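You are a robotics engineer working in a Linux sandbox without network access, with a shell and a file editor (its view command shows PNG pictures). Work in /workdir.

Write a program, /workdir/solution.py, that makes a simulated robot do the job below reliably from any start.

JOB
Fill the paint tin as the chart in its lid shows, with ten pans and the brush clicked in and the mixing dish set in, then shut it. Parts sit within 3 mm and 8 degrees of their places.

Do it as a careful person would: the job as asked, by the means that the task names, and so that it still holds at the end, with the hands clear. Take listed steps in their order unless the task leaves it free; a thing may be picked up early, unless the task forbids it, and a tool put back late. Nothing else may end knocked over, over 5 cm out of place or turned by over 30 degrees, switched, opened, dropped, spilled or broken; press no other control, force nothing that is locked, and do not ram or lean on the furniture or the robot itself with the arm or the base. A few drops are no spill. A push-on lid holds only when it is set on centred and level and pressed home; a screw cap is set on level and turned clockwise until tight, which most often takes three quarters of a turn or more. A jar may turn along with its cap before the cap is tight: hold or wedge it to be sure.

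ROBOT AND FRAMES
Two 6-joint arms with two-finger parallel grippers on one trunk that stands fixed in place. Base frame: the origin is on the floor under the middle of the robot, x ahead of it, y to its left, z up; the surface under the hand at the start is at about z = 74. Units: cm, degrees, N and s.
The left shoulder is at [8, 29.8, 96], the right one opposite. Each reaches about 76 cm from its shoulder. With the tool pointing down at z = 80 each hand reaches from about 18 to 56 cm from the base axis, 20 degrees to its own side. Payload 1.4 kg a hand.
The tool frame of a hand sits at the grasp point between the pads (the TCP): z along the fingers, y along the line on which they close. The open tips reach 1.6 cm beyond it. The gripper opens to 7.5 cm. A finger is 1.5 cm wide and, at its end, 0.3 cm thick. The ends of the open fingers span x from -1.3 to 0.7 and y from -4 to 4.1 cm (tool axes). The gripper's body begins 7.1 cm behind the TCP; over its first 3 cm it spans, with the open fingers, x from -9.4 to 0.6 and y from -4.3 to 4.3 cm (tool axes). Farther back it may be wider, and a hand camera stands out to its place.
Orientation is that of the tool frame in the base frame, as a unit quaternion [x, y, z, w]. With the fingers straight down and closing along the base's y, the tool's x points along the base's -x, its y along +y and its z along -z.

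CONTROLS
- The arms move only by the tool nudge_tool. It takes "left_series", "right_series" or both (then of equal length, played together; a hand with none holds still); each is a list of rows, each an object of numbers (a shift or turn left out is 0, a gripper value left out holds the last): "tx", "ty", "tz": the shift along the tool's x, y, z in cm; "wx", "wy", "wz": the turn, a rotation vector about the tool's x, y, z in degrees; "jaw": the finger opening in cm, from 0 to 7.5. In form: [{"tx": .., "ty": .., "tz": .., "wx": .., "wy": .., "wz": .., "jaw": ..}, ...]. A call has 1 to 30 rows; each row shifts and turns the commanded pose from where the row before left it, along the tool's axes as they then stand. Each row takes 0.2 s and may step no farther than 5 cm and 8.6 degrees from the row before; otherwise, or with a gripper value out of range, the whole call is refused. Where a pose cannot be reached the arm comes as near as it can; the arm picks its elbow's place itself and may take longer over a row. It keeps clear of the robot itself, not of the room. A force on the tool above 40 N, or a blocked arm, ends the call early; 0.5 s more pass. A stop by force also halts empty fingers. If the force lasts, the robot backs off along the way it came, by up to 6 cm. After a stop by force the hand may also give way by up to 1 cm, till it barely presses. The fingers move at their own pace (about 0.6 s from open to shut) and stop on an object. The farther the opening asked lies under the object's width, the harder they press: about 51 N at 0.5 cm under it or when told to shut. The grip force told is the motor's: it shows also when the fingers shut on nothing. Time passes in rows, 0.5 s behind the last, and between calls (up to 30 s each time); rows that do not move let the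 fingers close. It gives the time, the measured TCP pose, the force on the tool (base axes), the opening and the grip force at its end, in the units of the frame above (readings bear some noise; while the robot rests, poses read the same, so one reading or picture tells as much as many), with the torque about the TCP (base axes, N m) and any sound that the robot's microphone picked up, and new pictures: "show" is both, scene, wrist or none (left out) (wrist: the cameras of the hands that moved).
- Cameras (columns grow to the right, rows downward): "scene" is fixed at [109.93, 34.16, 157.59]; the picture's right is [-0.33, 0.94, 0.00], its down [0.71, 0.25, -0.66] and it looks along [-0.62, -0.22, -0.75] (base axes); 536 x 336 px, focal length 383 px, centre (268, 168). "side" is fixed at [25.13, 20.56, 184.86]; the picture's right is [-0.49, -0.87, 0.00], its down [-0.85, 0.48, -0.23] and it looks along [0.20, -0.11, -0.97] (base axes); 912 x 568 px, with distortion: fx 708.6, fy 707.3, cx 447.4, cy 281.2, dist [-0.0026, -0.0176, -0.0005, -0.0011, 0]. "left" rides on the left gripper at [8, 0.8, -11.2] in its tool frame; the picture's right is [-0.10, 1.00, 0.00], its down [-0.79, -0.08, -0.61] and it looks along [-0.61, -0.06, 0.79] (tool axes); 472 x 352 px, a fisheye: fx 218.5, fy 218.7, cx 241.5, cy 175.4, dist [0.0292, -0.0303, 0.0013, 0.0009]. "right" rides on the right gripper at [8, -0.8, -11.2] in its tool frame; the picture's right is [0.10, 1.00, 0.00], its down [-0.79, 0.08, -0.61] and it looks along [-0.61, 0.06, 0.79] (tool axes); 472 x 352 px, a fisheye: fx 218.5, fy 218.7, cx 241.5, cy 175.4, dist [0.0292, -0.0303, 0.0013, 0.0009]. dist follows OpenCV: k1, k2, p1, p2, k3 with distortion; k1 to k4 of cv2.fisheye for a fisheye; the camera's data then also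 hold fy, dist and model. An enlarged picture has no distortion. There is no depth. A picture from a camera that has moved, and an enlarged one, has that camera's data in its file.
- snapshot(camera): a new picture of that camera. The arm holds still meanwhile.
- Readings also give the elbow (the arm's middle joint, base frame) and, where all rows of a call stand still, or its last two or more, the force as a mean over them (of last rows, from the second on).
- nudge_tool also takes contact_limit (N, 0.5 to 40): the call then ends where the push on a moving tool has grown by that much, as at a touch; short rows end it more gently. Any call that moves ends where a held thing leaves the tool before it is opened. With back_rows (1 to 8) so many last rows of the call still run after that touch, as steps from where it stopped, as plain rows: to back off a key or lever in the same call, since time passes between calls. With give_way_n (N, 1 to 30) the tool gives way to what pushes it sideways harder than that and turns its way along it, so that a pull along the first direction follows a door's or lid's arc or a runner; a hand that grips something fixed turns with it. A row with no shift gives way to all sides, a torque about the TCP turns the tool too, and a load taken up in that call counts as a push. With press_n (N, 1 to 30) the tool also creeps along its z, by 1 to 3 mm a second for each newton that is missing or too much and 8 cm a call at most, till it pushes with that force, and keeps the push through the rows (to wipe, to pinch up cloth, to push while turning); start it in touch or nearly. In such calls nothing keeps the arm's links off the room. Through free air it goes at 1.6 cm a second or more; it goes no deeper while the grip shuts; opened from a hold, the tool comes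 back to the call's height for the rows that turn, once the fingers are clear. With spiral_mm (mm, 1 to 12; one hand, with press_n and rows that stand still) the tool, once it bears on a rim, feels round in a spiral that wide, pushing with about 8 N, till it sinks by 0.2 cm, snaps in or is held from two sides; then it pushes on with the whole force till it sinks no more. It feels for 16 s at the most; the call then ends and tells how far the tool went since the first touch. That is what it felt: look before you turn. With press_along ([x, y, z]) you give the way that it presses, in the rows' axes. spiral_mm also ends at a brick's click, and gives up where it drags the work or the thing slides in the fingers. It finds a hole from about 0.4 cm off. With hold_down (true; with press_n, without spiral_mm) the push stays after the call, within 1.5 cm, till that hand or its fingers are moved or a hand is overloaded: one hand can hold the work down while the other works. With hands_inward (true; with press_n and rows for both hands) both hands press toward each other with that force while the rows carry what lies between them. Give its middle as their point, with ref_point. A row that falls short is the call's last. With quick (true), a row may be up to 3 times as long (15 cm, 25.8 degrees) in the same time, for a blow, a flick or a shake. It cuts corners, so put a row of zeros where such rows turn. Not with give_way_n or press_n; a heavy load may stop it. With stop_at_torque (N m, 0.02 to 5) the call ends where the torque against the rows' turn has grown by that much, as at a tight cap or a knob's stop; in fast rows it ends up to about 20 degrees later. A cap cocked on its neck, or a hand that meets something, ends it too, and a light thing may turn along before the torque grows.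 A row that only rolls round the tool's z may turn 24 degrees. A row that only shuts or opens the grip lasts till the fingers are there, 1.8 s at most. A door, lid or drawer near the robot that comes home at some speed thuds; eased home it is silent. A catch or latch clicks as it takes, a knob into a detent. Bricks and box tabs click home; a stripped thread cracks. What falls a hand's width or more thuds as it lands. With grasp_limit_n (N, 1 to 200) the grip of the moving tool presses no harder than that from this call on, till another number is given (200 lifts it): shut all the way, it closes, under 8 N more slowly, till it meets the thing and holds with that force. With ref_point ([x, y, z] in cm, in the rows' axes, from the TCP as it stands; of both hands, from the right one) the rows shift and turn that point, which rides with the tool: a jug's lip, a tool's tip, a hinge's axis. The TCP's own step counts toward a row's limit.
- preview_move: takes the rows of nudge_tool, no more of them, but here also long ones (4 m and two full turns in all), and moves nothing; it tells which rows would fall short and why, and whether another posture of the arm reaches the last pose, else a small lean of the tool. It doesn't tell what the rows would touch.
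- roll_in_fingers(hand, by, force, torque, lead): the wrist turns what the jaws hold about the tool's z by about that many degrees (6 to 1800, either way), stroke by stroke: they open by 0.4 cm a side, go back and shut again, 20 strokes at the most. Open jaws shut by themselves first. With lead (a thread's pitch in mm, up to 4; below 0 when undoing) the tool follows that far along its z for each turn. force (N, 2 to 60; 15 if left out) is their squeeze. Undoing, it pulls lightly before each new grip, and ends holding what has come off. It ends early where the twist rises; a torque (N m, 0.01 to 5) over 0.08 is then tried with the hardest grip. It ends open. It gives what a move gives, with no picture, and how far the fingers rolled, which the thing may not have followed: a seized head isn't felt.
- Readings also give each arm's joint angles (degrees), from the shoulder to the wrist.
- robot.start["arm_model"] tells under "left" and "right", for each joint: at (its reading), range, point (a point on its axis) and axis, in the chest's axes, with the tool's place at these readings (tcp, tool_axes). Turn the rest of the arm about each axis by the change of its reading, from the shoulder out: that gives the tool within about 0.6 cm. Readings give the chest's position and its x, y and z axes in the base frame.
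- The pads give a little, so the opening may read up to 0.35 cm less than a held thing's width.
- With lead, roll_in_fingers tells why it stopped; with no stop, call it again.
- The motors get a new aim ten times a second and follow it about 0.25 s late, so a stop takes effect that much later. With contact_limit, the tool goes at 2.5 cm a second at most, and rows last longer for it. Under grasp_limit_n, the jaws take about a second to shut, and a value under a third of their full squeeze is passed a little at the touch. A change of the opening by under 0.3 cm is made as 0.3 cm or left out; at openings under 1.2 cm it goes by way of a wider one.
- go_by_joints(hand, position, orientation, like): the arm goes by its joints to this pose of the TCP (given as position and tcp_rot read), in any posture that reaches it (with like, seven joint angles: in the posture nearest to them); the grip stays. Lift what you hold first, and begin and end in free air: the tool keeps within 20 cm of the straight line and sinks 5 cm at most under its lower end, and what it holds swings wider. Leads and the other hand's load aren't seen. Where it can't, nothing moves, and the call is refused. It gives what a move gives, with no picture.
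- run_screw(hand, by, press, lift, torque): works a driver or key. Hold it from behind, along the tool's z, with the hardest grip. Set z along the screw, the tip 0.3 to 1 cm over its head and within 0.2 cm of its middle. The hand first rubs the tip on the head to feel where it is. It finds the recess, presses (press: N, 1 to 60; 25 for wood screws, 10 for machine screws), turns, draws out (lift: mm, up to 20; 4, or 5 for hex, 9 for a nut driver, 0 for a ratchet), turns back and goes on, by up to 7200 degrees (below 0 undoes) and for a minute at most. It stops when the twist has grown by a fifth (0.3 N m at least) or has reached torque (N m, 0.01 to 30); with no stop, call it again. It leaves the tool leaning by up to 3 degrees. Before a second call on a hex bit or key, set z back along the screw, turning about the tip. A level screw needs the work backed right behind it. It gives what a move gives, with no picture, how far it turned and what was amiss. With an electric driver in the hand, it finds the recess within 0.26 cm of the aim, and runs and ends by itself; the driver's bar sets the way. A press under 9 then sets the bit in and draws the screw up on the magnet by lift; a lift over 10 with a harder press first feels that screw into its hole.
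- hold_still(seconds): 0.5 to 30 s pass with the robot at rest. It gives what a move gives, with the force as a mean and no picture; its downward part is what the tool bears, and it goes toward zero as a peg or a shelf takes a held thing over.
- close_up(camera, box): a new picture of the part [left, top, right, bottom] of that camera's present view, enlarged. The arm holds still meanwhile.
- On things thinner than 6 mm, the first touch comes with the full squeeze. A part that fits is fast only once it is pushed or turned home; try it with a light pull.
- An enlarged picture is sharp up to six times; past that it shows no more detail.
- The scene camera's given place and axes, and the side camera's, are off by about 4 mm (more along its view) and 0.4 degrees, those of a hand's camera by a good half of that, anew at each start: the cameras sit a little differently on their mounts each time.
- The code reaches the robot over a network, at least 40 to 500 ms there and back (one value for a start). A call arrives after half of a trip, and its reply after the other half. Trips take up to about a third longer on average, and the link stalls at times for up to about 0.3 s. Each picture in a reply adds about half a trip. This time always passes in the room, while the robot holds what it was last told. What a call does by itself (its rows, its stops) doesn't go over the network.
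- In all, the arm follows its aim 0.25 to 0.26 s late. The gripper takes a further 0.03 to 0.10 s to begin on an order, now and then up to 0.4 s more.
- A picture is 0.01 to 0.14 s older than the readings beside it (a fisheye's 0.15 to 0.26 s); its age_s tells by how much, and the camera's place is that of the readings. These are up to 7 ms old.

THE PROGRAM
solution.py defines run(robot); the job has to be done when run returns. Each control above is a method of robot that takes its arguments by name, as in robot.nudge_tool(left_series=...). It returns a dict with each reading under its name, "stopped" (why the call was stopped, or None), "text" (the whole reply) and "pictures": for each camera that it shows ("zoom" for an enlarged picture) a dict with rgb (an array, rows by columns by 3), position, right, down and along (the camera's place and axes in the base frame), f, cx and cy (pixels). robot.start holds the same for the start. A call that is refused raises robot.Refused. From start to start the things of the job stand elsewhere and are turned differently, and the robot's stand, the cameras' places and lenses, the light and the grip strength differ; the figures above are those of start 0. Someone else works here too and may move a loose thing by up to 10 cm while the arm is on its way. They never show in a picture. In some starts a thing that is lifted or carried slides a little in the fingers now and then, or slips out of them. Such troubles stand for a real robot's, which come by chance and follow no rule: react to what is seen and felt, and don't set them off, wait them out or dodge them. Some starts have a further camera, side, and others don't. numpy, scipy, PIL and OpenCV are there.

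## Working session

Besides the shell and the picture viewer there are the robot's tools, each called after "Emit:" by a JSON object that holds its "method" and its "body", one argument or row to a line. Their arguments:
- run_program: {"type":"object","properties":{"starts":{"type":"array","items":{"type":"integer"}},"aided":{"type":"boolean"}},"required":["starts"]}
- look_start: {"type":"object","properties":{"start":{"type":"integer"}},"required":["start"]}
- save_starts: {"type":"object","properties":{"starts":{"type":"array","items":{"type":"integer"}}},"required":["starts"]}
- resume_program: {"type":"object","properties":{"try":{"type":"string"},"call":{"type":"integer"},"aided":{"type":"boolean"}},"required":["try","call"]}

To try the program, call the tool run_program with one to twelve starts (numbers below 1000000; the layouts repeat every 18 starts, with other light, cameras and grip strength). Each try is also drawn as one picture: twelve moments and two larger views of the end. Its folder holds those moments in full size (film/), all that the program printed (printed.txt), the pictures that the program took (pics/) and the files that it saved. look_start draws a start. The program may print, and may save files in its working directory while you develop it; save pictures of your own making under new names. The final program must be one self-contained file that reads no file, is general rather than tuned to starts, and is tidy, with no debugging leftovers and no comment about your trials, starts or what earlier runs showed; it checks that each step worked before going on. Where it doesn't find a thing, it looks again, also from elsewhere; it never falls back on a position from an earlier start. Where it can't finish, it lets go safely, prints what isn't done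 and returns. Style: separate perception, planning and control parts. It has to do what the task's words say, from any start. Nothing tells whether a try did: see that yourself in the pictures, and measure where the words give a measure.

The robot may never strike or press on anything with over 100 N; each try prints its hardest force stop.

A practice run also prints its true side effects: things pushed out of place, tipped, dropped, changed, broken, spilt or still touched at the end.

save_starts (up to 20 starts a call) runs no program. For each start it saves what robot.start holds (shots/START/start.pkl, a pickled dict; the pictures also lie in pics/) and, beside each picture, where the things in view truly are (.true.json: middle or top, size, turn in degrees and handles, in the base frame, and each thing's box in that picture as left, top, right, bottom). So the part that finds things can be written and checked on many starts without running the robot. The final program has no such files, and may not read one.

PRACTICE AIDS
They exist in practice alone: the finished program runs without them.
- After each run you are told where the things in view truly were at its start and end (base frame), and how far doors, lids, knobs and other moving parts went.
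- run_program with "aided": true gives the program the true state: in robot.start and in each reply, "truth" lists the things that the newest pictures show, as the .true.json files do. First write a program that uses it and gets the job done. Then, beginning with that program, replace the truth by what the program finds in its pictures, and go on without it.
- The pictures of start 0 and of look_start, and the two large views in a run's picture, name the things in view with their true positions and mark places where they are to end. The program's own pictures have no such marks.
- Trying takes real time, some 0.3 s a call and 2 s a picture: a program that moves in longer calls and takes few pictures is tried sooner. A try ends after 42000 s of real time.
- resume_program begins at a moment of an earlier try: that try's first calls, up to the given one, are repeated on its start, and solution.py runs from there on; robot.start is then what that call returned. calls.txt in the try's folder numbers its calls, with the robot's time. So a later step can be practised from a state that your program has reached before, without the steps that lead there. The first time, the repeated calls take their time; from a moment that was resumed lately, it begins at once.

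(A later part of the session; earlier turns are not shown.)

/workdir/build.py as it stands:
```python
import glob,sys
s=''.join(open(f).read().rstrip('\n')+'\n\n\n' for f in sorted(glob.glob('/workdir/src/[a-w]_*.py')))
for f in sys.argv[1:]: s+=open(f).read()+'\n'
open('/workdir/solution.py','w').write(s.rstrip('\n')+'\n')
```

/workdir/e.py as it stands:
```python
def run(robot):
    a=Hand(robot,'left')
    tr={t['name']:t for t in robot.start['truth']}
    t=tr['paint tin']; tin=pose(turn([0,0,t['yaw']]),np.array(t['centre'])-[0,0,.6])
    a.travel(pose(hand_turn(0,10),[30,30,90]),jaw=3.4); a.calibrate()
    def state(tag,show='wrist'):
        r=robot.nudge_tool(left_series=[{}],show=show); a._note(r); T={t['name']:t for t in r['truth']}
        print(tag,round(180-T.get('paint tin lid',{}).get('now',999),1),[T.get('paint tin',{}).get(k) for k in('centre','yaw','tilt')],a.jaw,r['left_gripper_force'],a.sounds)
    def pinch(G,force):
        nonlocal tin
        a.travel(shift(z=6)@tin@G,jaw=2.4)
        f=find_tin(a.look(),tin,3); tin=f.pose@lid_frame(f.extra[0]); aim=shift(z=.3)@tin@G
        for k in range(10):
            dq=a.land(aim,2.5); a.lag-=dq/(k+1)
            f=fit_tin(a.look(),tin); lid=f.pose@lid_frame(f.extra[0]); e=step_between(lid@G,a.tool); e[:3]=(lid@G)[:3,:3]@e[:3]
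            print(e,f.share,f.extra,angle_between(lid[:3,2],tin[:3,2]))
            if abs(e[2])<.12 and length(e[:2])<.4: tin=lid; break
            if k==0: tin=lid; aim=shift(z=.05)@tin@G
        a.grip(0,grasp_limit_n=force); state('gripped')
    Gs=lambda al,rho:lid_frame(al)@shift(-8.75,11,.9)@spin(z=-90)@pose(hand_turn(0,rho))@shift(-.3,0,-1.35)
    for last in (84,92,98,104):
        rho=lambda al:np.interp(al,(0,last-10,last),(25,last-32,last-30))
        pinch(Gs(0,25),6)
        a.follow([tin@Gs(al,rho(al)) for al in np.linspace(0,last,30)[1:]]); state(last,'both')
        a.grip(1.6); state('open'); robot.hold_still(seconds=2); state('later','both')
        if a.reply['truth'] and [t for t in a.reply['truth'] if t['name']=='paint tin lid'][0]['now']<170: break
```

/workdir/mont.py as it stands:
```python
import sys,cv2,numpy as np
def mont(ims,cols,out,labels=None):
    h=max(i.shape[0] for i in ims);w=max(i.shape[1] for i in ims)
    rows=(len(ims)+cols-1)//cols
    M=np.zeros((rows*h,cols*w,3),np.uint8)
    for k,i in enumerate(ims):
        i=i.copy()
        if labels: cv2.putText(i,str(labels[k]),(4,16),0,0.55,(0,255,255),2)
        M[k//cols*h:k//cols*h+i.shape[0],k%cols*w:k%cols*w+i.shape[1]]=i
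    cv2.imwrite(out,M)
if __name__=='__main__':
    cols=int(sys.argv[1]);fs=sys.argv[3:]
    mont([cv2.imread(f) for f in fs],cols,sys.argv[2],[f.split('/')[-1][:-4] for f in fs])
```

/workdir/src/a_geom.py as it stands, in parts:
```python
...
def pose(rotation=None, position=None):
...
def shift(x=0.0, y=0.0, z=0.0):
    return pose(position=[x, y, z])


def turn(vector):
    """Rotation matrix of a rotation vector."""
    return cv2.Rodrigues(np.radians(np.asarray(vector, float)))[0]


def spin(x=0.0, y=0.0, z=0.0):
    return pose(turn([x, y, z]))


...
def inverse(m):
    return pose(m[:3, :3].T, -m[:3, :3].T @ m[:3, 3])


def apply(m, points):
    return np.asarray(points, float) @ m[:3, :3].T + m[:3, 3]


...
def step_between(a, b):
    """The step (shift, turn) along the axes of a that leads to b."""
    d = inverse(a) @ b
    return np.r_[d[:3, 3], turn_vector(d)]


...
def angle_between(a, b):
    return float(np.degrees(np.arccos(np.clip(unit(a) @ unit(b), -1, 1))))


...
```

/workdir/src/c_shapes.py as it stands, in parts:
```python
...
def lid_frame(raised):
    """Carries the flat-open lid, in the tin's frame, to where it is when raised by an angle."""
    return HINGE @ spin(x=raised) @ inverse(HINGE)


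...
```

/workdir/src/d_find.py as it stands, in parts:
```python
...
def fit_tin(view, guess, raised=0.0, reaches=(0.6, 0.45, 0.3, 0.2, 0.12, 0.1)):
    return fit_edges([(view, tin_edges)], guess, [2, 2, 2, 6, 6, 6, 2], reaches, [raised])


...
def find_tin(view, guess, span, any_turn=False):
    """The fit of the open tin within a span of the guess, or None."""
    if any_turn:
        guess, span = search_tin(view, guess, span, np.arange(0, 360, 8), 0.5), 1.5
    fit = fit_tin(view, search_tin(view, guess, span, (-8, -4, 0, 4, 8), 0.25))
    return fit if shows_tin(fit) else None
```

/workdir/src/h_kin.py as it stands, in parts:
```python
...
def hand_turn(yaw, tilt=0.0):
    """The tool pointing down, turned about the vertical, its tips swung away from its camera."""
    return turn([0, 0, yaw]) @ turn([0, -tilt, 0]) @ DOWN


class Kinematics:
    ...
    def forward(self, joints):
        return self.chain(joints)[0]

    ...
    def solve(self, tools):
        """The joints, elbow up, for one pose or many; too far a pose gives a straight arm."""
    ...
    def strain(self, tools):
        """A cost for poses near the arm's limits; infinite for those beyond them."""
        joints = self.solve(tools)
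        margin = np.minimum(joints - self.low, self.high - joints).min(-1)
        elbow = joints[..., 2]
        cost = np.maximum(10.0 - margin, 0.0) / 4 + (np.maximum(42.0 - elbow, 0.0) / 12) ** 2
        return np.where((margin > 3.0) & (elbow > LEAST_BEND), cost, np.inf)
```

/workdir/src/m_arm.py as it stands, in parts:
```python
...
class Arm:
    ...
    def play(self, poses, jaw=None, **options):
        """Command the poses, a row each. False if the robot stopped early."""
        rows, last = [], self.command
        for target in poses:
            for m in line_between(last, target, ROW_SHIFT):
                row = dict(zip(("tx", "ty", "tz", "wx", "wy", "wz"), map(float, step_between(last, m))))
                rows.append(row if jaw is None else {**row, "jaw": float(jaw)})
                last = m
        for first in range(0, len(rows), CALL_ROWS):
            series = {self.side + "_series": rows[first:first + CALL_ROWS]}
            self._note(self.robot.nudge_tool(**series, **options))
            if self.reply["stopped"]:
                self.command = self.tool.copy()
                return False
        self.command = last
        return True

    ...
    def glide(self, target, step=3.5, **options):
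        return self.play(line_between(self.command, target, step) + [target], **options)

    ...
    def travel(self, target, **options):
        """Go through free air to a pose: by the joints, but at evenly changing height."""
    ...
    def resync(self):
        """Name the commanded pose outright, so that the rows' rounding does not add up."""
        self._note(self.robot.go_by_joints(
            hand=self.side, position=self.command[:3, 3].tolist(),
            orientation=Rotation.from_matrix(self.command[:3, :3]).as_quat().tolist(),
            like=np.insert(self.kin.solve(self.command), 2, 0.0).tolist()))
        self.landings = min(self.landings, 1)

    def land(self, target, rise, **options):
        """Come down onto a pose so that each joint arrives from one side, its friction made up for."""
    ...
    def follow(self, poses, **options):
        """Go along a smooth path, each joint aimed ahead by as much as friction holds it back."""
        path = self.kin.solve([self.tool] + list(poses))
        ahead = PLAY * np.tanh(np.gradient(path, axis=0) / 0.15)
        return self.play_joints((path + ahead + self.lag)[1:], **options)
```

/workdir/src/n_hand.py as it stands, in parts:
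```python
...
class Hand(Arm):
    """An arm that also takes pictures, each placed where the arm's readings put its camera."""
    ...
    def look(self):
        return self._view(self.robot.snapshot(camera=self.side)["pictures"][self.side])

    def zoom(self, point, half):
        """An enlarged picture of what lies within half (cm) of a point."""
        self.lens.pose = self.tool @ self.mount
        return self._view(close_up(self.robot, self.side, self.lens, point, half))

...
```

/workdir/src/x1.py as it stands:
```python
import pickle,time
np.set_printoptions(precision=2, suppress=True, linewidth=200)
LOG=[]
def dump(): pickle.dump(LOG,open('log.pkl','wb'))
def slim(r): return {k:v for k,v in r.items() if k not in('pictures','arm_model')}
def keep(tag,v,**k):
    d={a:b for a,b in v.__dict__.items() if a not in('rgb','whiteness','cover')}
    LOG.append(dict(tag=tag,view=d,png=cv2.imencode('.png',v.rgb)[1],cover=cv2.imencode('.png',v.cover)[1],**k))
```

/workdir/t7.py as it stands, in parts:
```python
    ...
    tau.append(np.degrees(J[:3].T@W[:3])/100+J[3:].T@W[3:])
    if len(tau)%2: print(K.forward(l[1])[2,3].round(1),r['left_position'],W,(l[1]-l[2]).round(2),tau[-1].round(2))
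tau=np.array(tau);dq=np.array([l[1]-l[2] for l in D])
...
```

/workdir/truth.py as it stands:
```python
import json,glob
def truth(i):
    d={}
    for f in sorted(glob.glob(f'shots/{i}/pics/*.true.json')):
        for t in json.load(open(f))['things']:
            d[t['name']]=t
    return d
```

Emit:
{"method": "run_program", "body": {
  "starts": [2],
  "aided": true
}}

```text
start 2: the program ran to its end; ended at 200 s after 128 calls; force stops 0; side effects: none; picture: runs/019_start2/film.png
truly, at the start (base frame, cm): paint tin middle [44.2, 6.5, 75.4], turned 2.0 degrees; mixing dish middle [56.0, 47.8, 75.3], turned -77.0 degrees; yellow paint pan middle [54.5, 38.7, 75.3], turned 72.0 degrees; orange paint pan middle [60.4, -17.0, 75.3], turned -104.0 degrees; red paint pan middle [62.7, 24.0, 75.3], turned 17.0 degrees; pink paint pan middle [35.4, -10.7, 74.5], turned 15.0 degrees; purple paint pan middle [39.6, 38.0, 74.9], turned -145.0 degrees; blue paint pan middle [46.2, -30.2, 75.3], turned 160.0 degrees; teal paint pan middle [57.3, -9.6, 75.3], turned -15.0 degrees; green paint pan middle [68.7, 11.0, 75.3], turned -16.0 degrees; brown paint pan middle [53.5, -34.0, 75.3], turned 166.0 degrees; black paint pan middle [47.3, 42.9, 75.3], turned -113.0 degrees; pocket brush middle [64.2, 40.2, 75.8], turned -90.0 degrees; paint tin lid middle [43.8, 18.3, 75.4], turned to 180.0 degrees (shut 0.0, open 180.0); white paint pan middle [48.6, -24.8, 75.3], turned -91.0 degrees; grey paint pan middle [56.1, 28.3, 75.3], turned -80.0 degrees
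truly, at the end (base frame, cm): paint tin middle [44.0, 5.4, 75.4], turned 7.0 degrees; mixing dish middle [56.0, 47.8, 75.3], turned -77.0 degrees; yellow paint pan middle [54.5, 38.7, 75.3], turned 72.0 degrees; orange paint pan middle [60.4, -17.0, 75.3], turned -104.0 degrees; red paint pan middle [62.7, 24.0, 75.3], turned 17.0 degrees; pink paint pan middle [35.4, -10.7, 74.5], turned 15.0 degrees; purple paint pan middle [39.5, 38.0, 74.9], turned -146.0 degrees; blue paint pan middle [46.2, -30.2, 75.3], turned 160.0 degrees; teal paint pan middle [57.3, -9.6, 75.3], turned -15.0 degrees; green paint pan middle [68.7, 11.0, 75.3], turned -16.0 degrees; brown paint pan middle [53.5, -34.0, 75.3], turned 166.0 degrees; black paint pan middle [47.3, 42.9, 75.3], turned -113.0 degrees; pocket brush middle [64.2, 40.2, 75.8], turned -90.0 degrees; paint tin lid middle [42.5, 17.1, 75.4], turned to 180.0 degrees (shut 0.0, open 180.0); grey work mat middle [56.0, 5.0, 74.4], turned -90.0 degrees; grey paint pan middle [56.1, 28.3, 75.3], turned -80.0 degrees
truly, parts that move: paint tin lid turns from 0 (shut) to 180 (open) degrees: 180 at the start, 129.8 to 180 on the way, 180 at the end
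2852664577 [0.] 2.019638610565192
[ 0.   -0.04  0.15 -0.5   1.65 -0.34] 0.59375 [0.02] 1.5496224575149509
[-0.06 -0.07  0.15 -0.61  1.11 -0.61] 0.596875 [-0.09] 1.1566108370756454
[-0.07 -0.09  0.16 -0.36  1.73 -0.61] 0.590625 [0.06] 1.606329535827771
gripped 0.0 [[44.2, 6.3, 75.6], 3.0, 2] 0.23 23.8 []
92 43.8 [[44.1, 5.9, 75.4], 5.0, 0] 0.23 24.1 []
open 0.0 [[44.1, 5.9, 75.4], 5.0, 0] 1.63 0.1 []
later 0.0 [[44.1, 5.9, 75.4], 5.0, 0] 1.63 0.1 []
[-0.38 -0.56  0.18  0.96  2.28 -2.18] 0.5201238390092879 [-4.34] 2.563740128062458
[ 0.14 -0.    0.14 -1.16  0.03 -0.27] 0.5932721712538226 [0.03] 0.8260131482043623
[-0.13 -0.07  0.14 -1.19  0.95 -0.79] 0.5919003115264797 [0.08] 1.2387831674164753
[-0.15 -0.08  0.15 -0.46 -0.07 -1.01] 0.593167701863354 [0.06] 0.1473664410182985
[-0.03 -0.13  0.15 -0.88  1.05 -0.83] 0.6012461059190031 [0.06] 1.1824466640616187
[-0.16 -0.05  0.17 -0.19  0.2  -1.33] 0.596875 [-0.] 0.22047428866468283
[-0.07 -0.21  0.15 -0.68  0.8  -1.11] 0.5950155763239875 [0.08] 0.7884095748417521
[-0.23 -0.11  0.18  0.73  0.25 -1.92] 0.5950155763239875 [-0.01] 1.3858628357681642
[-0.2  -0.07  0.16 -0.46  0.34 -1.77] 0.6012461059190031 [0.03] 0.35131180727521055
[-0.12 -0.15  0.17 -0.3  -0.06 -1.98] 0.6012461059190031 [-0.03] 0.7166610319405736
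gripped 0.0 [[44.1, 5.9, 75.5], 4.0, 1] 0.27 9.9 []
98 45.1 [[44.0, 5.7, 75.4], 6.0, 0] 0.26 9.4 []
open 0.0 [[44.0, 5.7, 75.4], 6.0, 0] 1.57 0.0 []
later 0.0 [[44.0, 5.7, 75.4], 6.0, 0] 1.57 0.0 []
[-0.24 -0.54  0.17  0.52  2.02 -2.12] 0.5572755417956656 [-5.32] 2.306789607285157
[-0.09 -0.    0.16 -0.02  0.1  -0.28] 0.5919003115264797 [0.04] 0.11677329440977144
[-0.1   0.03  0.17  0.22  0.25 -0.64] 0.5856697819314641 [-0.03] 0.3557169628472312
[ 0.02 -0.06  0.19  1.11  0.18 -1.07] 0.596875 [-0.09] 1.3578095055799446
[ 0.02  0.03  0.17  0.52 -0.08 -0.75] 0.5887850467289719 [-0.05] 0.957083992669352
[ 0.08  0.01  0.17  0.12  0.03 -0.61] 0.6043613707165109 [0.04] 0.405852705454183
[ 0.04  0.03  0.18  0.46 -0.05 -0.74] 0.5981308411214953 [-0.06] 0.6860489997232015
[ 0.04  0.    0.17  0.45  0.07 -0.72] 0.6043613707165109 [-0.07] 0.6213595544793311
[-0.01 -0.03  0.17  0.17 -0.08 -1.07] 0.6105919003115264 [-0.02] 0.7132119227631434
[ 0.16  0.03  0.17  0.3  -0.   -0.91] 0.5938461538461538 [0.09] 0.7246067430742811
gripped 0.0 [[44.1, 5.7, 75.5], 5.0, 1] 0.26 10.0 []
104 45.1 [[44.0, 5.4, 75.4], 7.0, 0] 0.27 9.8 []
open 0.0 [[44.0, 5.4, 75.4], 7.0, 0] 1.56 0.1 []
later 0.0 [[44.0, 5.4, 75.4], 7.0, 0] 1.56 0.1 []
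```

```bash
cd /workdir; head -16 runs/019_start2/printed.txt | cut -c1-120; sed -n 22,34p runs/019_start2/calls.txt | cut -c1-150; cd runs/019_start2/pics; ls | grep scene.png | tr '\n' ' '; f=$(ls *scene.png | sed -n 2p); python3 /workdir/mont.py 3 /workdir/v/m.png 010_left.png ${f/scene/left} $f
```

```text
finger 0.8307692307692308 54 [-0.09 -0.28 -0.24 -0.   -0.    0.  ] [  7.92   0.78 -11.16] [  8.01   1.07 -10.92]
[-0.36  0.08  0.16  0.27  0.08 -0.13] 0.9845201238390093 [0.31] 0.04309437502383771
[ 0.29 -0.07  0.14 -0.14  1.22  0.16] 0.9875776397515528 [0.23] 1.0863207004320374
[0.04 0.15 0.15 0.09 0.64 0.04] 0.9875 [0.34] 0.4829132913171326
[-0.03  0.04  0.15  0.08  1.2  -0.16] 0.984375 [0.33] 1.1680922156014784
[ 0.    0.21  0.15  0.09  0.   -0.1 ] 0.9813084112149533 [0.31] 0.051880623760478146
[ 0.07  0.01  0.15 -0.01  0.55  0.25] 0.9875389408099688 [0.31] 0.5910220886306393
[-0.01  0.12  0.15  0.17  0.24  0.02] 0.9844236760124611 [0.26] 0.3111737362303425
[0.02 0.01 0.15 0.29 1.38 0.21] 0.9875 [0.31] 1.5058016035973176
[ 0.06 -0.13  0.15  0.12  1.02 -0.03] 0.9875 [0.28] 1.08893116249737
[ 0.03 -0.08  0.15 -0.04  1.19  0.06] 0.9875389408099688 [0.26] 1.0853127350519827
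gripped 0.0 [[44.2, 6.5, 75.6], 2.0, 1] 0.26 9.8 []
84 50.2 [[44.1, 6.3, 75.4], 3.0, 0] 0.26 9.0 []
open 0.0 [[44.1, 6.3, 75.4], 3.0, 0] 1.56 0.1 []
later 0.0 [[44.1, 6.3, 75.4], 3.0, 0] 1.56 0.1 []
[-0.39 -0.61  0.17  0.17  1.81 -1.6 ] 0.52 [-4.13] 2.03598894822107
22 33.7 s nudge_tool
23 33.9 s snapshot
24 36.6 s nudge_tool
25 36.8 s snapshot
26 39.4 s nudge_tool
27 39.6 s snapshot
28 41.8 s nudge_tool
29 42.7 s nudge_tool
30 48.3 s nudge_tool
31 49.2 s nudge_tool
32 50.5 s nudge_tool
33 51.5 s nudge_tool
34 54.2 s hold_still
000_scene.png 038_scene.png 043_scene.png 077_scene.png 081_scene.png 113_scene.png 117_scene.png 148_scene.png 152_scene.png 
```

View /workdir/v/m.png

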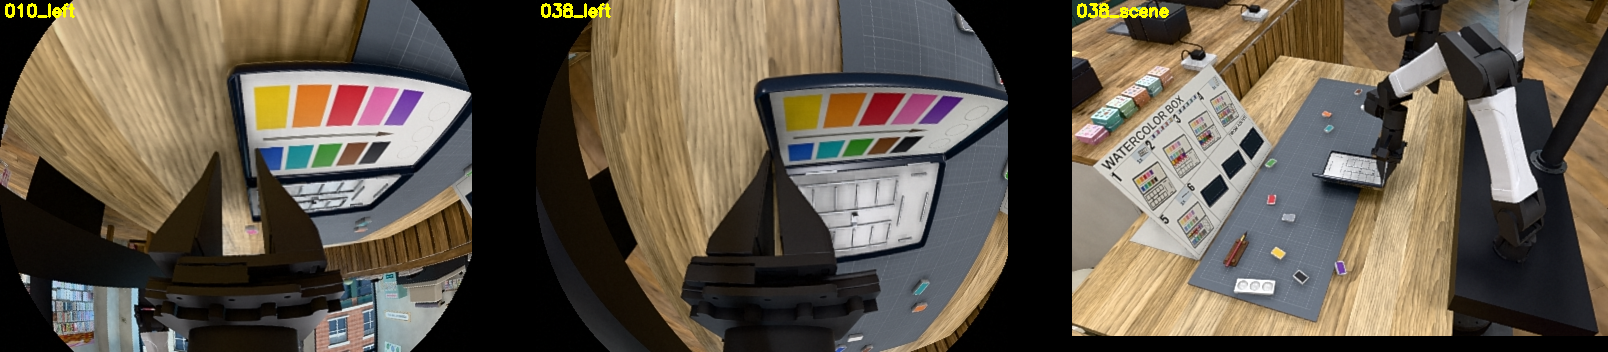

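```bash
cd /workdir; python3 - <<'E'
s=open('e.py').read()
s=s.replace("aim=shift(z=.05)@tin@G","aim=shift(z=.2)@tin@G").replace("if abs(e[2])<.12 and","if e[2]<.25 and f.share>.8 and").replace("f=fit_tin(a.look(),tin); lid","f=find_tin(a.look(),tin,1); lid").replace("            print(e,f.share,f.extra,angle_between(lid[:3,2],tin[:3,2]))\n","")
s=s.replace("state(last,'both')","print(a.reply['stopped'],step_between(tin@Gs(last,rho(last)),a.tool),a.lag); state(last,'both')")
s=s.replace("    Gs=lambda al","""    for x,y,tl in ((5.8,0,0),(5.8,0,20),(5,12,0),(5,12,20)):
        G=shift(x,y,.2)@pose(hand_turn(0,tl))@shift(z=-1.6)
        if a.kin.strain(tin@G)>9: print('no'); continue
        a.travel(shift(z=6)@tin@G,jaw=1.5); tin=find_tin(a.look(),tin,3).pose
        a.land(shift(z=-.5)@tin@G,3); f=find_tin(a.look(),tin,1); F=f.pose@lid_frame(f.extra[0]*(y>6))
        print('touch',x,y,tl,f.share,apply(inverse(F)@a.tool,[[0,0,1.6],[.6,0,1.6],[-.6,0,1.6]])[:,2])
        a.glide(shift(z=6)@a.command)
    Gs=lambda al""")
open('e.py','w').write(s)
E
python3 build.py src/x1.py e.py
```

```text
(no output)
```

Emit:
{"method": "run_program", "body": {
  "starts": [2],
  "aided": true
}}

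```text
start 2: the program ran to its end; ended at 130 s after 80 calls; force stops 0; side effects: none; picture: runs/020_start2/film.png
truly, at the start (base frame, cm): paint tin middle [44.2, 6.5, 75.4], turned 2.0 degrees; mixing dish middle [56.0, 47.8, 75.3], turned -77.0 degrees; yellow paint pan middle [54.5, 38.7, 75.3], turned 72.0 degrees; orange paint pan middle [60.4, -17.0, 75.3], turned -104.0 degrees; red paint pan middle [62.7, 24.0, 75.3], turned 17.0 degrees; pink paint pan middle [35.4, -10.7, 74.5], turned 15.0 degrees; purple paint pan middle [39.6, 38.0, 74.9], turned -145.0 degrees; blue paint pan middle [46.2, -30.2, 75.3], turned 160.0 degrees; teal paint pan middle [57.3, -9.6, 75.3], turned -15.0 degrees; green paint pan middle [68.7, 11.0, 75.3], turned -16.0 degrees; brown paint pan middle [53.5, -34.0, 75.3], turned 166.0 degrees; black paint pan middle [47.3, 42.9, 75.3], turned -113.0 degrees; pocket brush middle [64.2, 40.2, 75.8], turned -90.0 degrees; paint tin lid middle [43.8, 18.3, 75.4], turned to 180.0 degrees (shut 0.0, open 180.0); white paint pan middle [48.6, -24.8, 75.3], turned -91.0 degrees; grey paint pan middle [56.1, 28.3, 75.3], turned -80.0 degrees
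truly, at the end (base frame, cm): paint tin middle [44.0, 5.6, 75.4], turned 6.0 degrees; mixing dish middle [56.0, 47.8, 75.3], turned -77.0 degrees; yellow paint pan middle [54.5, 38.7, 75.3], turned 72.0 degrees; orange paint pan middle [60.4, -17.0, 75.3], turned -104.0 degrees; red paint pan middle [62.7, 24.0, 75.3], turned 17.0 degrees; pink paint pan middle [35.4, -10.7, 74.5], turned 15.0 degrees; purple paint pan middle [39.6, 38.0, 74.9], turned -146.0 degrees; blue paint pan middle [46.2, -30.2, 75.3], turned 160.0 degrees; teal paint pan middle [57.3, -9.6, 75.3], turned -15.0 degrees; green paint pan middle [68.7, 11.0, 75.3], turned -16.0 degrees; brown paint pan middle [53.5, -34.0, 75.3], turned 166.0 degrees; black paint pan middle [47.3, 42.9, 75.3], turned -113.0 degrees; pocket brush middle [64.2, 40.2, 75.8], turned -90.0 degrees; paint tin lid middle [42.6, 17.3, 75.4], turned to 180.0 degrees (shut 0.0, open 180.0); grey work mat middle [56.0, 5.0, 74.4], turned -90.0 degrees; grey paint pan middle [56.1, 28.3, 75.3], turned -80.0 degrees
truly, parts that move: paint tin lid turns from 0 (shut) to 180 (open) degrees: 180 at the start, 125.8 to 180 on the way, 180 at the end
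finger 0.8307692307692308 54 [-0.09 -0.28 -0.24 -0.   -0.    0.  ] [  7.92   0.78 -11.16] [  8.01   1.07 -10.92]
no
touch 5.8 0 20 0.9847715736040609 [0.53 0.32 0.74]
touch 5 12 0 1.0 [0.74 0.73 0.74]
touch 5 12 20 1.0 [0.95 0.74 1.16]
gripped 0.0 [[44.2, 6.5, 75.5], 2.0, 0] 0.26 9.2 []
None [  1.97  -0.32   1.57   0.64 -14.81   0.39] [ 0.12 -0.13 -0.42  0.26 -0.16  0.08]
84 49.7 [[44.1, 6.3, 75.4], 3.0, 0] 0.26 10.1 []
open 0.0 [[44.1, 6.3, 75.4], 3.0, 0] 1.56 0.1 []
later 0.0 [[44.1, 6.3, 75.4], 3.0, 0] 1.56 0.0 []
gripped 0.0 [[44.1, 6.3, 75.5], 3.0, 0] 0.27 9.5 []
None [  2.49  -0.26   1.78   0.58 -17.54   0.39] [ 0.21 -0.14 -0.56  0.52  0.05  0.07]
92 53.8 [[44.1, 6.2, 75.4], 4.0, 0] 0.26 9.1 []
open 0.0 [[44.1, 6.2, 75.4], 4.0, 0] 1.56 0.0 []
later 0.0 [[44.1, 6.2, 75.4], 4.0, 0] 1.56 0.0 []
gripped 0.0 [[44.1, 6.1, 75.5], 4.0, 0] 0.27 9.9 []
None [  2.83  -0.34   2.02   0.4  -19.09   0.44] [ 0.26 -0.17 -0.25  0.14  0.05  0.22]
98 54.2 [[44.0, 6.0, 75.4], 5.0, 0] 0.26 9.4 []
open 0.0 [[44.0, 6.0, 75.4], 5.0, 0] 1.56 0.1 []
later 0.0 [[44.0, 6.0, 75.4], 5.0, 0] 1.56 0.1 []
gripped 0.0 [[44.1, 5.9, 75.5], 5.0, 1] 0.26 21.1 []
None [  3.39  -0.36   2.17   0.64 -20.53   0.13] [ 0.09 -0.14 -0.52  0.27  0.02 -0.06]
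104 52.1 [[44.0, 5.6, 75.4], 6.0, 0] 0.24 20.7 []
open 0.0 [[44.0, 5.6, 75.4], 6.0, 0] 1.63 0.1 []
later 0.0 [[44.0, 5.6, 75.4], 6.0, 0] 1.63 0.0 []
```

```bash
cd /workdir
cp e.py e_lid.py; cat > e.py <<'E'
def tail(r): return [l for l in r['text'].split('\n') if not l.startswith(('left_','right_','chest','clock','left joints'))]
def run(robot):
    a=Hand(robot,'left')
    tin=pose(turn([0,0,2]),[44.2,6.5,74.8+3])
    Gs=lambda al,rho:lid_frame(al)@shift(-8.75,11,.9)@spin(z=-90)@pose(hand_turn(0,rho))@shift(-.3,0,-1.35)
    last=84; rho=lambda al:np.interp(al,(0,last-10,last),(25,last-32,last-30))
    a.travel(tin@Gs(0,25))
    P=[tin@Gs(al,rho(al)) for al in np.linspace(0,last,30)[1:]]
    a.follow(P); print(tail(a.reply),step_between(P[-1],a.tool),step_between(a.command,a.tool),a.joints,a.kin.solve(P[-1]))
    a.command=a.tool.copy(); a.resync()
    def pv(qs):
        rows=[];last=a.command
        for q in qs:
            m=a.kin.forward(q); rows.append(dict(zip(("tx", "ty", "tz", "wx", "wy", "wz"), map(float, step_between(last, m))))); last=m
        return robot.preview_move(left_series=rows)['text']
    base=np.array([0,20,70,40,90,0.]); a.travel(a.kin.forward(base))
    for j5 in (40,90,130):
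      for j6 in (-110,-60,0,60,110):
        print(j5,j6,pv([np.r_[base[:3],j4,j5,j6] for j4 in (40,50,60,65,70,75,80,85)])[:150])
E
python3 build.py src/x1.py e.py
```

```text
(no output)
```

Emit:
{"method": "run_program", "body": {
  "starts": [2]
}}

```text
start 2: the program ran to its end; ended at 20 s after 21 calls; force stops 0; side effects: none; picture: runs/021_start2/film.png
truly, at the start (base frame, cm): paint tin middle [44.2, 6.5, 75.4], turned 2.0 degrees; mixing dish middle [56.0, 47.8, 75.3], turned -77.0 degrees; yellow paint pan middle [54.5, 38.7, 75.3], turned 72.0 degrees; orange paint pan middle [60.4, -17.0, 75.3], turned -104.0 degrees; red paint pan middle [62.7, 24.0, 75.3], turned 17.0 degrees; pink paint pan middle [35.4, -10.7, 74.5], turned 15.0 degrees; purple paint pan middle [39.6, 38.0, 74.9], turned -145.0 degrees; blue paint pan middle [46.2, -30.2, 75.3], turned 160.0 degrees; teal paint pan middle [57.3, -9.6, 75.3], turned -15.0 degrees; green paint pan middle [68.7, 11.0, 75.3], turned -16.0 degrees; brown paint pan middle [53.5, -34.0, 75.3], turned 166.0 degrees; black paint pan middle [47.3, 42.9, 75.3], turned -113.0 degrees; pocket brush middle [64.2, 40.2, 75.8], turned -90.0 degrees; paint tin lid middle [43.8, 18.3, 75.4], turned to 180.0 degrees (shut 0.0, open 180.0); white paint pan middle [48.6, -24.8, 75.3], turned -91.0 degrees; grey paint pan middle [56.1, 28.3, 75.3], turned -80.0 degrees
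truly, at the end (base frame, cm): paint tin middle [44.2, 6.5, 75.4], turned 2.0 degrees; mixing dish middle [56.0, 47.8, 75.3], turned -77.0 degrees; yellow paint pan middle [54.5, 38.7, 75.3], turned 72.0 degrees; orange paint pan middle [60.4, -17.0, 75.3], turned -104.0 degrees; red paint pan middle [62.7, 24.0, 75.3], turned 17.0 degrees; pink paint pan middle [35.4, -10.7, 74.5], turned 15.0 degrees; purple paint pan middle [39.6, 38.0, 74.9], turned -145.0 degrees; blue paint pan middle [46.2, -30.2, 75.3], turned 160.0 degrees; teal paint pan middle [57.3, -9.6, 75.3], turned -15.0 degrees; green paint pan middle [68.7, 11.0, 75.3], turned -16.0 degrees; brown paint pan middle [53.5, -34.0, 75.3], turned 166.0 degrees; black paint pan middle [47.3, 42.9, 75.3], turned -113.0 degrees; pocket brush middle [64.2, 40.2, 75.8], turned -90.0 degrees; grey paint pan middle [56.1, 28.3, 75.3], turned -80.0 degrees; brush rest middle [64.2, 41.0, 75.4], turned -90.0 degrees; paint box leaflet middle [81.5, 24.0, 87.3], turned -90.0 degrees
truly, parts that move: paint tin lid turns from 0 (shut) to 180 (open) degrees: 180 at the start, 180 to 180 on the way, 180 at the end
['left hand out of reach, approached as far as the arm can: row 22 (row 22: the arm would meet the other arm; short by 0.3 cm and 2.0 degrees)'] [  1.65  -0.26   1.68   0.44 -16.09   0.24] [  1.7   -0.15   1.52   0.48 -17.55   0.04] [ 39.21  33.2   96.83  59.58 100.11 -48.08] [ 45.36  48.26  77.34  77.41 109.8  -38.59]
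40 -110 every row is in reach
40 -60 every row is in reach
40 0 every row is in reach
40 60 every row is in reach
40 110 left hand would fall short: row 1 (row 1: the arm can't take that pose from this posture; short by 11.7 cm and 73.0 degrees; another posture of the ar
90 -110 every row is in reach
90 -60 every row is in reach
90 0 every row is in reach
90 60 every row is in reach
90 110 every row is in reach
130 -110 every row is in reach
130 -60 every row is in reach
130 0 every row is in reach
130 60 every row is in reach
130 110 every row is in reach
```

```bash
cd /workdir
python3 - <<'E'
from dev import *
print([np.round(pickle.load(open(f'shots/{s}/start.pkl','rb'))['right_position']).astype(int).tolist() for s in range(18)])
print([np.round(pickle.load(open(f'shots/{s}/start.pkl','rb'))['left_position']).astype(int).tolist() for s in range(18)])
s=open('src/m_arm.py').read()
s=s.replace('if self.reply["stopped"]:','if self.reply["stopped"] or "out of reach" in self.reply["text"]:')
open('src/m_arm.py','w').write(s)
s=open('e_lid.py').read()
a=s.index("    for x,y,tl in"); b=s.index("    Gs=lambda al")
s=s[:a]+s[b:]
s=s.replace("a=Hand(robot,'left')","a=Hand(robot,'left'); b=Hand(robot,'right'); b.travel(pose(hand_turn(-40,0),[25,-48,100]))")
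open('e.py','w').write(s)
E
python3 build.py src/x1.py e.py
```

```text
[[31, -38, 96], [27, 4, 96], [27, -7, 100], [31, -37, 96], [31, -38, 96], [31, -36, 96], [27, 1, 96], [27, -4, 96], [30, -38, 96], [30, -39, 96], [31, -36, 96], [28, -43, 96], [31, -36, 98], [30, -38, 96], [31, -38, 96], [30, -39, 95], [30, -40, 96], [31, -37, 96]]
[[29, 27, 99], [25, 30, 103], [29, 27, 101], [29, 36, 96], [30, 36, 100], [34, 40, 96], [26, 30, 102], [32, 23, 100], [36, 32, 96], [30, 26, 99], [30, 37, 103], [28, 18, 100], [32, 33, 96], [19, 52, 101], [28, 28, 96], [20, 52, 100], [33, 30, 101], [29, 27, 102]]
```

Emit:
{"method": "run_program", "body": {
  "starts": [2],
  "aided": true
}}

```text
start 2: the program ran to its end; ended at 63 s after 34 calls; force stops 0; side effects: none; picture: runs/022_start2/film.png
truly, at the start (base frame, cm): paint tin middle [44.2, 6.5, 75.4], turned 2.0 degrees; mixing dish middle [56.0, 47.8, 75.3], turned -77.0 degrees; yellow paint pan middle [54.5, 38.7, 75.3], turned 72.0 degrees; orange paint pan middle [60.4, -17.0, 75.3], turned -104.0 degrees; red paint pan middle [62.7, 24.0, 75.3], turned 17.0 degrees; pink paint pan middle [35.4, -10.7, 74.5], turned 15.0 degrees; purple paint pan middle [39.6, 38.0, 74.9], turned -145.0 degrees; blue paint pan middle [46.2, -30.2, 75.3], turned 160.0 degrees; teal paint pan middle [57.3, -9.6, 75.3], turned -15.0 degrees; green paint pan middle [68.7, 11.0, 75.3], turned -16.0 degrees; brown paint pan middle [53.5, -34.0, 75.3], turned 166.0 degrees; black paint pan middle [47.3, 42.9, 75.3], turned -113.0 degrees; pocket brush middle [64.2, 40.2, 75.8], turned -90.0 degrees; paint tin lid middle [43.8, 18.3, 75.4], turned to 180.0 degrees (shut 0.0, open 180.0); white paint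 pan middle [48.6, -24.8, 75.3], turned -91.0 degrees; grey paint pan middle [56.1, 28.3, 75.3], turned -80.0 degrees
truly, at the end (base frame, cm): paint tin middle [43.6, 5.9, 75.4], turned 5.0 degrees; mixing dish middle [56.0, 47.8, 75.3], turned -77.0 degrees; yellow paint pan middle [54.5, 38.7, 75.3], turned 72.0 degrees; orange paint pan middle [60.4, -17.0, 75.3], turned -104.0 degrees; red paint pan middle [62.7, 24.0, 75.3], turned 17.0 degrees; pink paint pan middle [35.4, -10.7, 74.5], turned 15.0 degrees; purple paint pan middle [39.6, 38.0, 74.9], turned -145.0 degrees; blue paint pan middle [46.2, -30.2, 75.3], turned 160.0 degrees; teal paint pan middle [57.3, -9.6, 75.3], turned -15.0 degrees; green paint pan middle [68.7, 11.0, 75.3], turned -16.0 degrees; brown paint pan middle [53.5, -34.0, 75.3], turned 166.0 degrees; black paint pan middle [47.3, 42.9, 75.3], turned -113.0 degrees; pocket brush middle [64.2, 40.2, 75.8], turned -90.0 degrees; paint tin lid middle [42.9, 13.8, 81.7], turned to 103.0 degrees (shut 0.0, open 180.0); grey work mat middle [56.0, 5.0, 74.4], turned -90.0 degrees; grey paint pan middle [56.1, 28.3, 75.3], turned -80.0 degrees
truly, parts that move: paint tin lid turns from 0 (shut) to 180 (open) degrees: 180 at the start, 103 to 180 on the way, 103 at the end
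finger 0.3787878787878788 25 [ 0.1  -0.31  0.26  0.    0.   -0.  ] [  7.9    0.75 -11.13] [  7.8    1.06 -11.38]
gripped 0.0 [[44.0, 6.5, 75.5], 2.0, 0] 0.26 9.7 []
None [ 0.3  -0.12 -0.31  0.04  0.29  0.39] [ 0.06 -0.59 -0.08  0.48  0.1   0.04]
84 73.7 [[43.9, 6.3, 75.4], 3.0, 0] 0.26 9.2 []
open 0.0 [[43.9, 6.3, 75.4], 3.0, 0] 1.54 0.0 []
later 0.0 [[43.9, 6.3, 75.4], 3.0, 0] 1.54 0.0 []
gripped 0.0 [[43.8, 6.3, 75.4], 3.0, 0] 0.23 24.2 []
None [ 0.29 -0.3  -0.25  0.55  0.92  0.7 ] [ 0.36 -0.17 -0.36  0.28  0.05  0.35]
92 77.0 [[43.6, 5.9, 75.5], 5.0, 0] 0.23 23.8 []
open 77.0 [[43.6, 5.9, 75.4], 5.0, 0] 1.62 0.0 []
later 77.0 [[43.6, 5.9, 75.4], 5.0, 0] 1.62 0.1 []
```

```bash
cd /workdir
cat > t19.py <<'E'
from dev import *
ims=[]
for d,n in (('runs/022_start2',None),('runs/020_start2',None),('runs/015_start17',None)):
    f=sorted(glob.glob(d+'/pics/*zoom.png'))[0]; ims.append(cv2.imread(f)); j=json.load(open(f[:-4]+'.json')); print(f,j.get('age_s'))
mont(ims,3,'v/m.png')
E
python3 t19.py
```

```text
runs/022_start2/pics/007_zoom.png 0.238
runs/020_start2/pics/004_zoom.png 0.232
runs/015_start17/pics/004_zoom.png 0.241
```

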